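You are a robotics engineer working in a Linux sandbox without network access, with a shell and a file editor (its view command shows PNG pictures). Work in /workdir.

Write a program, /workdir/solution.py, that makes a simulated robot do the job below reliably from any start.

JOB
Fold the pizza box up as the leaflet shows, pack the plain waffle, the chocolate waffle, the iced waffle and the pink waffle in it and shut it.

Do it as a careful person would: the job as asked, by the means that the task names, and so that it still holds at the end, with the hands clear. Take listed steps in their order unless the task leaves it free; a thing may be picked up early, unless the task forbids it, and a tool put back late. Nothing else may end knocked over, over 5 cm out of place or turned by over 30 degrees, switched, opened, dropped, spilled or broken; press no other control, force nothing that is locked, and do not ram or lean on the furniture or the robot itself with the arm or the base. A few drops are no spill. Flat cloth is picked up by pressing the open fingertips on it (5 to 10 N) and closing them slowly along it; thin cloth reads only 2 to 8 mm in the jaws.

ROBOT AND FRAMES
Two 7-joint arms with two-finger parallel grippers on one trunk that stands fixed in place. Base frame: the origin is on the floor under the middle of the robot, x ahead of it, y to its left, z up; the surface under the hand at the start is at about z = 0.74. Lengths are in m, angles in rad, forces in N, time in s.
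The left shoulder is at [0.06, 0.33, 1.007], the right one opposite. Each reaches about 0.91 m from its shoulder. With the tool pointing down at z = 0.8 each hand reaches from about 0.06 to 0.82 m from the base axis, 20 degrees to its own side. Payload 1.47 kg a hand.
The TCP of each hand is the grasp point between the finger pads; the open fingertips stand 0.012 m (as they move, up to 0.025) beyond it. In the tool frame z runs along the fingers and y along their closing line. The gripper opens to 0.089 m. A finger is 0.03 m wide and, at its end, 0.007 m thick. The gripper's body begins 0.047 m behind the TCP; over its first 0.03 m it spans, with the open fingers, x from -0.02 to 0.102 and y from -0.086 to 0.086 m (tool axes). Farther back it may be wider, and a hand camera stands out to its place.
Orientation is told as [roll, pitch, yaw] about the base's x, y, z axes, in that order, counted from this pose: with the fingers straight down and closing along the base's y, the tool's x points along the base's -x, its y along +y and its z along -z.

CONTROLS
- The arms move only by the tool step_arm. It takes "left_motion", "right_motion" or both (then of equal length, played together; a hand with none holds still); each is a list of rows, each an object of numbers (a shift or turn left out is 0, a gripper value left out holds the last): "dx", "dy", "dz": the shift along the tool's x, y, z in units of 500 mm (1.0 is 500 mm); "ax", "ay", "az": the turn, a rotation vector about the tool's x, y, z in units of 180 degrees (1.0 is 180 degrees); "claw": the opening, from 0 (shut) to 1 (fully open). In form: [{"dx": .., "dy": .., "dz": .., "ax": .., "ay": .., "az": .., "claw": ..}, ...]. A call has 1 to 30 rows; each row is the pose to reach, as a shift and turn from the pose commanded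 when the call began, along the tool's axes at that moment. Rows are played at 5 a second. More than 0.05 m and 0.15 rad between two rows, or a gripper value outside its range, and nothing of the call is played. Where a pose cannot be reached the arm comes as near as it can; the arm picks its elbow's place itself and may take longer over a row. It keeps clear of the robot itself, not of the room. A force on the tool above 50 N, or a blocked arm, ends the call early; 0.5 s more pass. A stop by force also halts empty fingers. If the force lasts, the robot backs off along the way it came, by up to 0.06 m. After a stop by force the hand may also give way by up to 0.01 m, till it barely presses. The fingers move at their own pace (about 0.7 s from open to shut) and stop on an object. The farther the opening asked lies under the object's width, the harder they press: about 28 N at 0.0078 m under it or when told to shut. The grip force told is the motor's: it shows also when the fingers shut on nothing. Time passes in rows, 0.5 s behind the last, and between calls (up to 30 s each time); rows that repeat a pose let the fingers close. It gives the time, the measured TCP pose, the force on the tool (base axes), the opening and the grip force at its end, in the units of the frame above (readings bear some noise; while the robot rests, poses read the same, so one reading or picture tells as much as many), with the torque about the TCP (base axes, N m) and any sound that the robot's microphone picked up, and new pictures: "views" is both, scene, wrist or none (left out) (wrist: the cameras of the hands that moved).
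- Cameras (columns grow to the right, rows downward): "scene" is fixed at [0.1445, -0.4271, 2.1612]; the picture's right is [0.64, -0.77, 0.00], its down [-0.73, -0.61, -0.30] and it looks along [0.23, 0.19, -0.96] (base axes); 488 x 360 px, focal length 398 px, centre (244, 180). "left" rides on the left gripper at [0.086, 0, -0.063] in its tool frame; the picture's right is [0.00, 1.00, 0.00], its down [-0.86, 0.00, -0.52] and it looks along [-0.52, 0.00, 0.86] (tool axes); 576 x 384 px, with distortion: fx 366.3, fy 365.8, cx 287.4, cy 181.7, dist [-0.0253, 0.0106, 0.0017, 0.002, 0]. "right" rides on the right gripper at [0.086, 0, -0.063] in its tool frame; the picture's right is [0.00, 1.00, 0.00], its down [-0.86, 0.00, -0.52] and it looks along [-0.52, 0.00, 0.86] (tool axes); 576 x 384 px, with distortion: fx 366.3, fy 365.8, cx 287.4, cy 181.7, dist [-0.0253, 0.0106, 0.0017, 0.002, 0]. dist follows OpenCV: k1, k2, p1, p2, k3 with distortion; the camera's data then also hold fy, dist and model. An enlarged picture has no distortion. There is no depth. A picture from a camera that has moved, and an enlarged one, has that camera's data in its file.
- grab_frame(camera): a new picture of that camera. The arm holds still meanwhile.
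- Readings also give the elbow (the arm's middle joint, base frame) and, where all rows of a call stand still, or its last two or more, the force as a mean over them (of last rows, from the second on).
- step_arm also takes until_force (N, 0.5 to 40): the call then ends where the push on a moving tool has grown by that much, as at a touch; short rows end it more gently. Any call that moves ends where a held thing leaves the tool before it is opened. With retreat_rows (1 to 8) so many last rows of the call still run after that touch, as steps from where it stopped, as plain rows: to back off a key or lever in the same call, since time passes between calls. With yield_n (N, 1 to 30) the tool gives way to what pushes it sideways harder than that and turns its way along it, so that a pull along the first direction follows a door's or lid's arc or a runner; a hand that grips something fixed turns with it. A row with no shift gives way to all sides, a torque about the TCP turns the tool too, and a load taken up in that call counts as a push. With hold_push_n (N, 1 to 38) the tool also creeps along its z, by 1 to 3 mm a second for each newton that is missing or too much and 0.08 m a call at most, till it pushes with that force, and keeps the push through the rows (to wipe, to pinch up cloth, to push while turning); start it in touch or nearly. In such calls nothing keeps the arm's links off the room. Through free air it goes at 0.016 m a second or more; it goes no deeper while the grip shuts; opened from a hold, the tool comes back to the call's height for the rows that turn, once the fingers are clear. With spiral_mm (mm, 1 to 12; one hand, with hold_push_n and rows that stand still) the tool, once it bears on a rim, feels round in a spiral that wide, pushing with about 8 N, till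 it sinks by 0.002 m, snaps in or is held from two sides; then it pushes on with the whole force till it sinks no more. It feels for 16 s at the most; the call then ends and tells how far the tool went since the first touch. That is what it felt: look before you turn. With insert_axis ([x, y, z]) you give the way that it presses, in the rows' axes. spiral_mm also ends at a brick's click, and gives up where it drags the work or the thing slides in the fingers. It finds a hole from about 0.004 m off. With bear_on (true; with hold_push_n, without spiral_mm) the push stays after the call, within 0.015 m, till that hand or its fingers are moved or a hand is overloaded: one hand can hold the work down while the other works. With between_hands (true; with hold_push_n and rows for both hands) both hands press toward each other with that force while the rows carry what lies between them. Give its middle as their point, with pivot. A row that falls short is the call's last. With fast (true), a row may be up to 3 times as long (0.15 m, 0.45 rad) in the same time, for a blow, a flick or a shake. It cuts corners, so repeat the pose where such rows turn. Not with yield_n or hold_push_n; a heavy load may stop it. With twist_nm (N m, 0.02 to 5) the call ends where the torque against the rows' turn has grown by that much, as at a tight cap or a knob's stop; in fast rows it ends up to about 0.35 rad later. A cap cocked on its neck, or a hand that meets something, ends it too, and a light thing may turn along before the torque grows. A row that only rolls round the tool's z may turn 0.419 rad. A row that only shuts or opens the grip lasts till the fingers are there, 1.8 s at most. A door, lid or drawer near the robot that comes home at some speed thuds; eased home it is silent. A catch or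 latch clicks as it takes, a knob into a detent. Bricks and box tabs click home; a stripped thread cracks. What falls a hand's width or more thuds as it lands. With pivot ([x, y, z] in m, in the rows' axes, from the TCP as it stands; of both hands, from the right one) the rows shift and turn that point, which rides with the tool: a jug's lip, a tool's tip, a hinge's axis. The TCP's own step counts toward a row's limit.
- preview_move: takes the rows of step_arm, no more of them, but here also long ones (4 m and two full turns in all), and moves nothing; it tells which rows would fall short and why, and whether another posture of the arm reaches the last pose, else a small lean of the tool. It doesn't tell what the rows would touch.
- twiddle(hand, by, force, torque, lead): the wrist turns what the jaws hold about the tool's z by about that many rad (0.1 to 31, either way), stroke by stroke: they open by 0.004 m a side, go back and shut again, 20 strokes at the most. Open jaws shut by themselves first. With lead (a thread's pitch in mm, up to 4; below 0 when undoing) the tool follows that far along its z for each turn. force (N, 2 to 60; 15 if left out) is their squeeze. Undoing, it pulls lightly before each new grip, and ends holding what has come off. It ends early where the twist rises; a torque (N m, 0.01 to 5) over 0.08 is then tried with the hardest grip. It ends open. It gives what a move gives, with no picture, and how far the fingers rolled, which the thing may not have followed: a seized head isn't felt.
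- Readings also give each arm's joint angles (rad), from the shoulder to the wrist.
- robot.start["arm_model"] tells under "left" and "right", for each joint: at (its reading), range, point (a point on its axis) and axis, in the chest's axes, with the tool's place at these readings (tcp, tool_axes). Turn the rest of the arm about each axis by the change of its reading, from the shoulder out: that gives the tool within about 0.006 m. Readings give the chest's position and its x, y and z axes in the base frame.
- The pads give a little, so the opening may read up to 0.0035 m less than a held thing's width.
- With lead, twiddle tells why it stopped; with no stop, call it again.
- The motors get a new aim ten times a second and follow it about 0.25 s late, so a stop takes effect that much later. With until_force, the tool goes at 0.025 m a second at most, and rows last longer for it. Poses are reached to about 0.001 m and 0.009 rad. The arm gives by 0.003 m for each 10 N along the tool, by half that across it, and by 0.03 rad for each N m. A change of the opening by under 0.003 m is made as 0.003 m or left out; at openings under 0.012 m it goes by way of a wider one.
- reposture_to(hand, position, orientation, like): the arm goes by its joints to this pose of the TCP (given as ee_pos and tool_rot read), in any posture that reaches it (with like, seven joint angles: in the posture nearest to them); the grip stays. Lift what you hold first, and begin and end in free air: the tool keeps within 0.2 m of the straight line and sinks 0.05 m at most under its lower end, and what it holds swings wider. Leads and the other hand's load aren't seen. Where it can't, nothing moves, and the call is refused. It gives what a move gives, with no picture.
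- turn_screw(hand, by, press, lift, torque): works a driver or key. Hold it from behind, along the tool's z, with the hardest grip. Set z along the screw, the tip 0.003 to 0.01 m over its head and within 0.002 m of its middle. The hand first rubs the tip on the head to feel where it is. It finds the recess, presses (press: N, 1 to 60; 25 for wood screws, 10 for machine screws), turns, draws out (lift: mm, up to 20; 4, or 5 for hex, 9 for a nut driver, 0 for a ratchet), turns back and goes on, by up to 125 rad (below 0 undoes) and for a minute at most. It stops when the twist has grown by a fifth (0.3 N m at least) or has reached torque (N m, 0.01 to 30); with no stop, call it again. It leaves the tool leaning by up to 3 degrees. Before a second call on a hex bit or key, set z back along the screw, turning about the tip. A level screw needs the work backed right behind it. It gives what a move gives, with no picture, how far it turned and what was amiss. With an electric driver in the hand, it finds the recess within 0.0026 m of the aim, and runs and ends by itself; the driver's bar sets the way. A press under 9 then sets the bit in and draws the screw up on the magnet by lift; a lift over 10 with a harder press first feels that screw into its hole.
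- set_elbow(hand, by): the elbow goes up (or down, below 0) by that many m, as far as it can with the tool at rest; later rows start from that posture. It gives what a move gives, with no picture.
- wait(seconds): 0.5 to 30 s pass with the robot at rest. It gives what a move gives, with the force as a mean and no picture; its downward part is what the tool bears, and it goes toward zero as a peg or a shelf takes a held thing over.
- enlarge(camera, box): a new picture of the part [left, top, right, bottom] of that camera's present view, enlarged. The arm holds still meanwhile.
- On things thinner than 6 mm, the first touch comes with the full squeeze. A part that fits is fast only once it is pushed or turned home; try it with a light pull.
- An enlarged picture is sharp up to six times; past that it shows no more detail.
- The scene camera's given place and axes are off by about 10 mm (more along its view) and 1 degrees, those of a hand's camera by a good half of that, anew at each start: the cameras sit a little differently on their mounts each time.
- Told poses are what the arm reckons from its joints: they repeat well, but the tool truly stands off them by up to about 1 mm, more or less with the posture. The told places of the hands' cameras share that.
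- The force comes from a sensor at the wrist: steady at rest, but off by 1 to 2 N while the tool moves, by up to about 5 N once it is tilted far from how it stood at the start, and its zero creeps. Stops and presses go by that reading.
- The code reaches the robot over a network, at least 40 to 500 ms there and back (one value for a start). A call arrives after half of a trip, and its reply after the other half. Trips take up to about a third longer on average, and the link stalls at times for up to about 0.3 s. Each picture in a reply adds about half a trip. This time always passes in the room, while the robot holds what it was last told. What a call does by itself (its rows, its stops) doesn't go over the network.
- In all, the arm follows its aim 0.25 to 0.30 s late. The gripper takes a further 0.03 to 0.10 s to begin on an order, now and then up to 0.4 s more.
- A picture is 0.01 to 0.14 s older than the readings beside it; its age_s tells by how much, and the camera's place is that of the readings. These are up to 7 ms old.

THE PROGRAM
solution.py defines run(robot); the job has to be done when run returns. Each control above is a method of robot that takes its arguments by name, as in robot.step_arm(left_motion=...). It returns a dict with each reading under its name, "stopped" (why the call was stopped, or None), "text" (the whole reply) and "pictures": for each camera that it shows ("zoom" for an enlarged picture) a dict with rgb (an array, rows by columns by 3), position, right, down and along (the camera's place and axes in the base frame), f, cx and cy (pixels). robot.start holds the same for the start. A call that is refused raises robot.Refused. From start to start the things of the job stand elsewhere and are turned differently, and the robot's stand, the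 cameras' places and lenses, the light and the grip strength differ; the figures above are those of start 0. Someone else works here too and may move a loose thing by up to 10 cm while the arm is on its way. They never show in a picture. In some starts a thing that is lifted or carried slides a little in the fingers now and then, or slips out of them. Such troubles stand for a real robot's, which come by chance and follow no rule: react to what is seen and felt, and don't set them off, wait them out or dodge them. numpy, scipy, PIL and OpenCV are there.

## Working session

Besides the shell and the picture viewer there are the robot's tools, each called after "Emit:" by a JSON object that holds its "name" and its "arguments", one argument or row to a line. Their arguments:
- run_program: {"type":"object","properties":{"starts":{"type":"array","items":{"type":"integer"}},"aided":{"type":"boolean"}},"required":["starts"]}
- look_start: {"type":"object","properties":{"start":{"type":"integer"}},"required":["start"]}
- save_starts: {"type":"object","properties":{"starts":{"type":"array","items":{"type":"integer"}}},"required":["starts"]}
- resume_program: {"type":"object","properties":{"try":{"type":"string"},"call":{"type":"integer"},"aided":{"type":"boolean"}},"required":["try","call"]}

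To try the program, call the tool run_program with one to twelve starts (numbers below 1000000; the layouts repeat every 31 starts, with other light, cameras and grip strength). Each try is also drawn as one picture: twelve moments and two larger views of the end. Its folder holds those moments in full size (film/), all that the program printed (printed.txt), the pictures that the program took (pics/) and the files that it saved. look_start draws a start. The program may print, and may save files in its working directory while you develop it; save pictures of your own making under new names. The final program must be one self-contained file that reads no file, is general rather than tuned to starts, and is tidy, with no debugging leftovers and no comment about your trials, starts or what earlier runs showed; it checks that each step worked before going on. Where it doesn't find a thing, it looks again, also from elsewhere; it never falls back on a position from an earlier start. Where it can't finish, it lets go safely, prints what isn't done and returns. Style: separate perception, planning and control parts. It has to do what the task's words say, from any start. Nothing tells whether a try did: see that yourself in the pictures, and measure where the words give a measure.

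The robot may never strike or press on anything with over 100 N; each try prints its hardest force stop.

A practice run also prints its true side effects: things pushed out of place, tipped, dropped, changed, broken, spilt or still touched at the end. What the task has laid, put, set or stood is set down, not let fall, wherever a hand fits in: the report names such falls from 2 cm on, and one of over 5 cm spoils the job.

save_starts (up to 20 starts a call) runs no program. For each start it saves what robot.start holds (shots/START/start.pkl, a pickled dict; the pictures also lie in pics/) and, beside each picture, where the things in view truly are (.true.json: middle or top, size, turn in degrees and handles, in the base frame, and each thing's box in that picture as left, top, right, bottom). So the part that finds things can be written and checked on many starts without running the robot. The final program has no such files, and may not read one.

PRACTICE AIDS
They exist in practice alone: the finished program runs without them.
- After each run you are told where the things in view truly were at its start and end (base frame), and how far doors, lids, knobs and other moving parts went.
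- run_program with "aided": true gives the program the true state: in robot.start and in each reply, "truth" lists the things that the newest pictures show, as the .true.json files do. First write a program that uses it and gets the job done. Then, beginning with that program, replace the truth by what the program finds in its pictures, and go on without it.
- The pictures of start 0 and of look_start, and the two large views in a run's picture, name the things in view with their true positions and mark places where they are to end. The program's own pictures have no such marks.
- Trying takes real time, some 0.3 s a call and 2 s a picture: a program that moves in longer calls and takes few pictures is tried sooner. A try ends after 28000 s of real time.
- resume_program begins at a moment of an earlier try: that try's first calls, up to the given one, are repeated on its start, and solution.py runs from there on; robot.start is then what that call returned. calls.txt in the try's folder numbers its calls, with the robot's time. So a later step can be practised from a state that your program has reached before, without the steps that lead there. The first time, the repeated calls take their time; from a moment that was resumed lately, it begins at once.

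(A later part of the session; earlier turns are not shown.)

View /workdir/tmp/slips123.png

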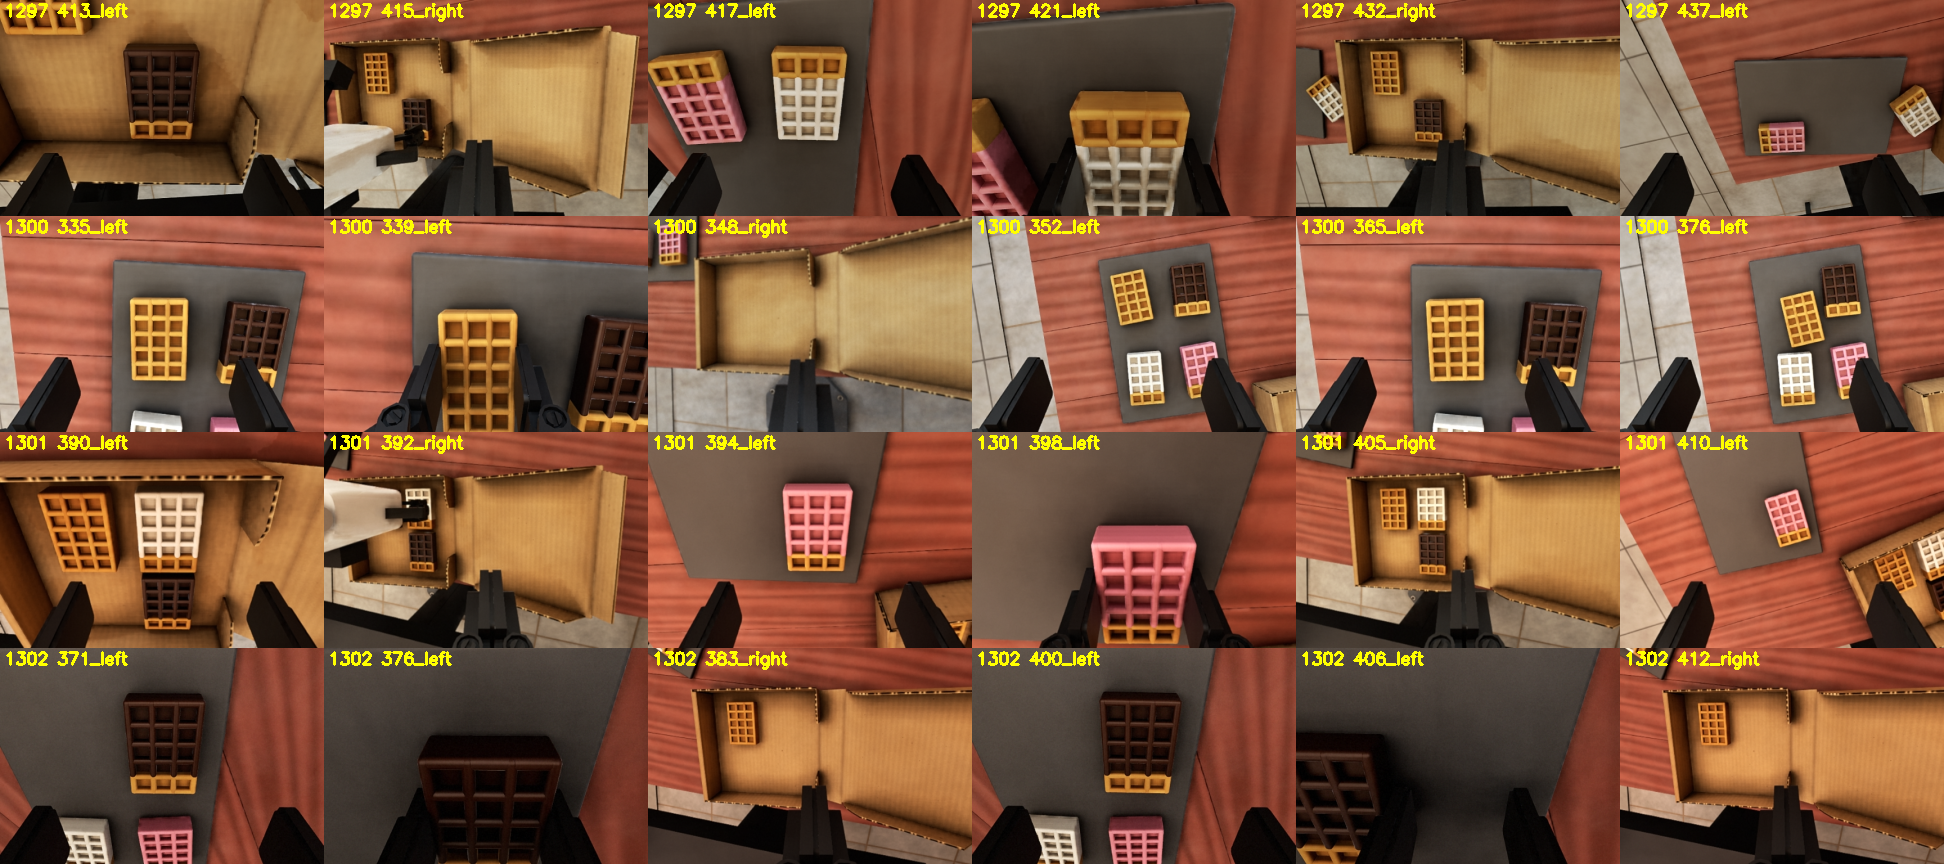

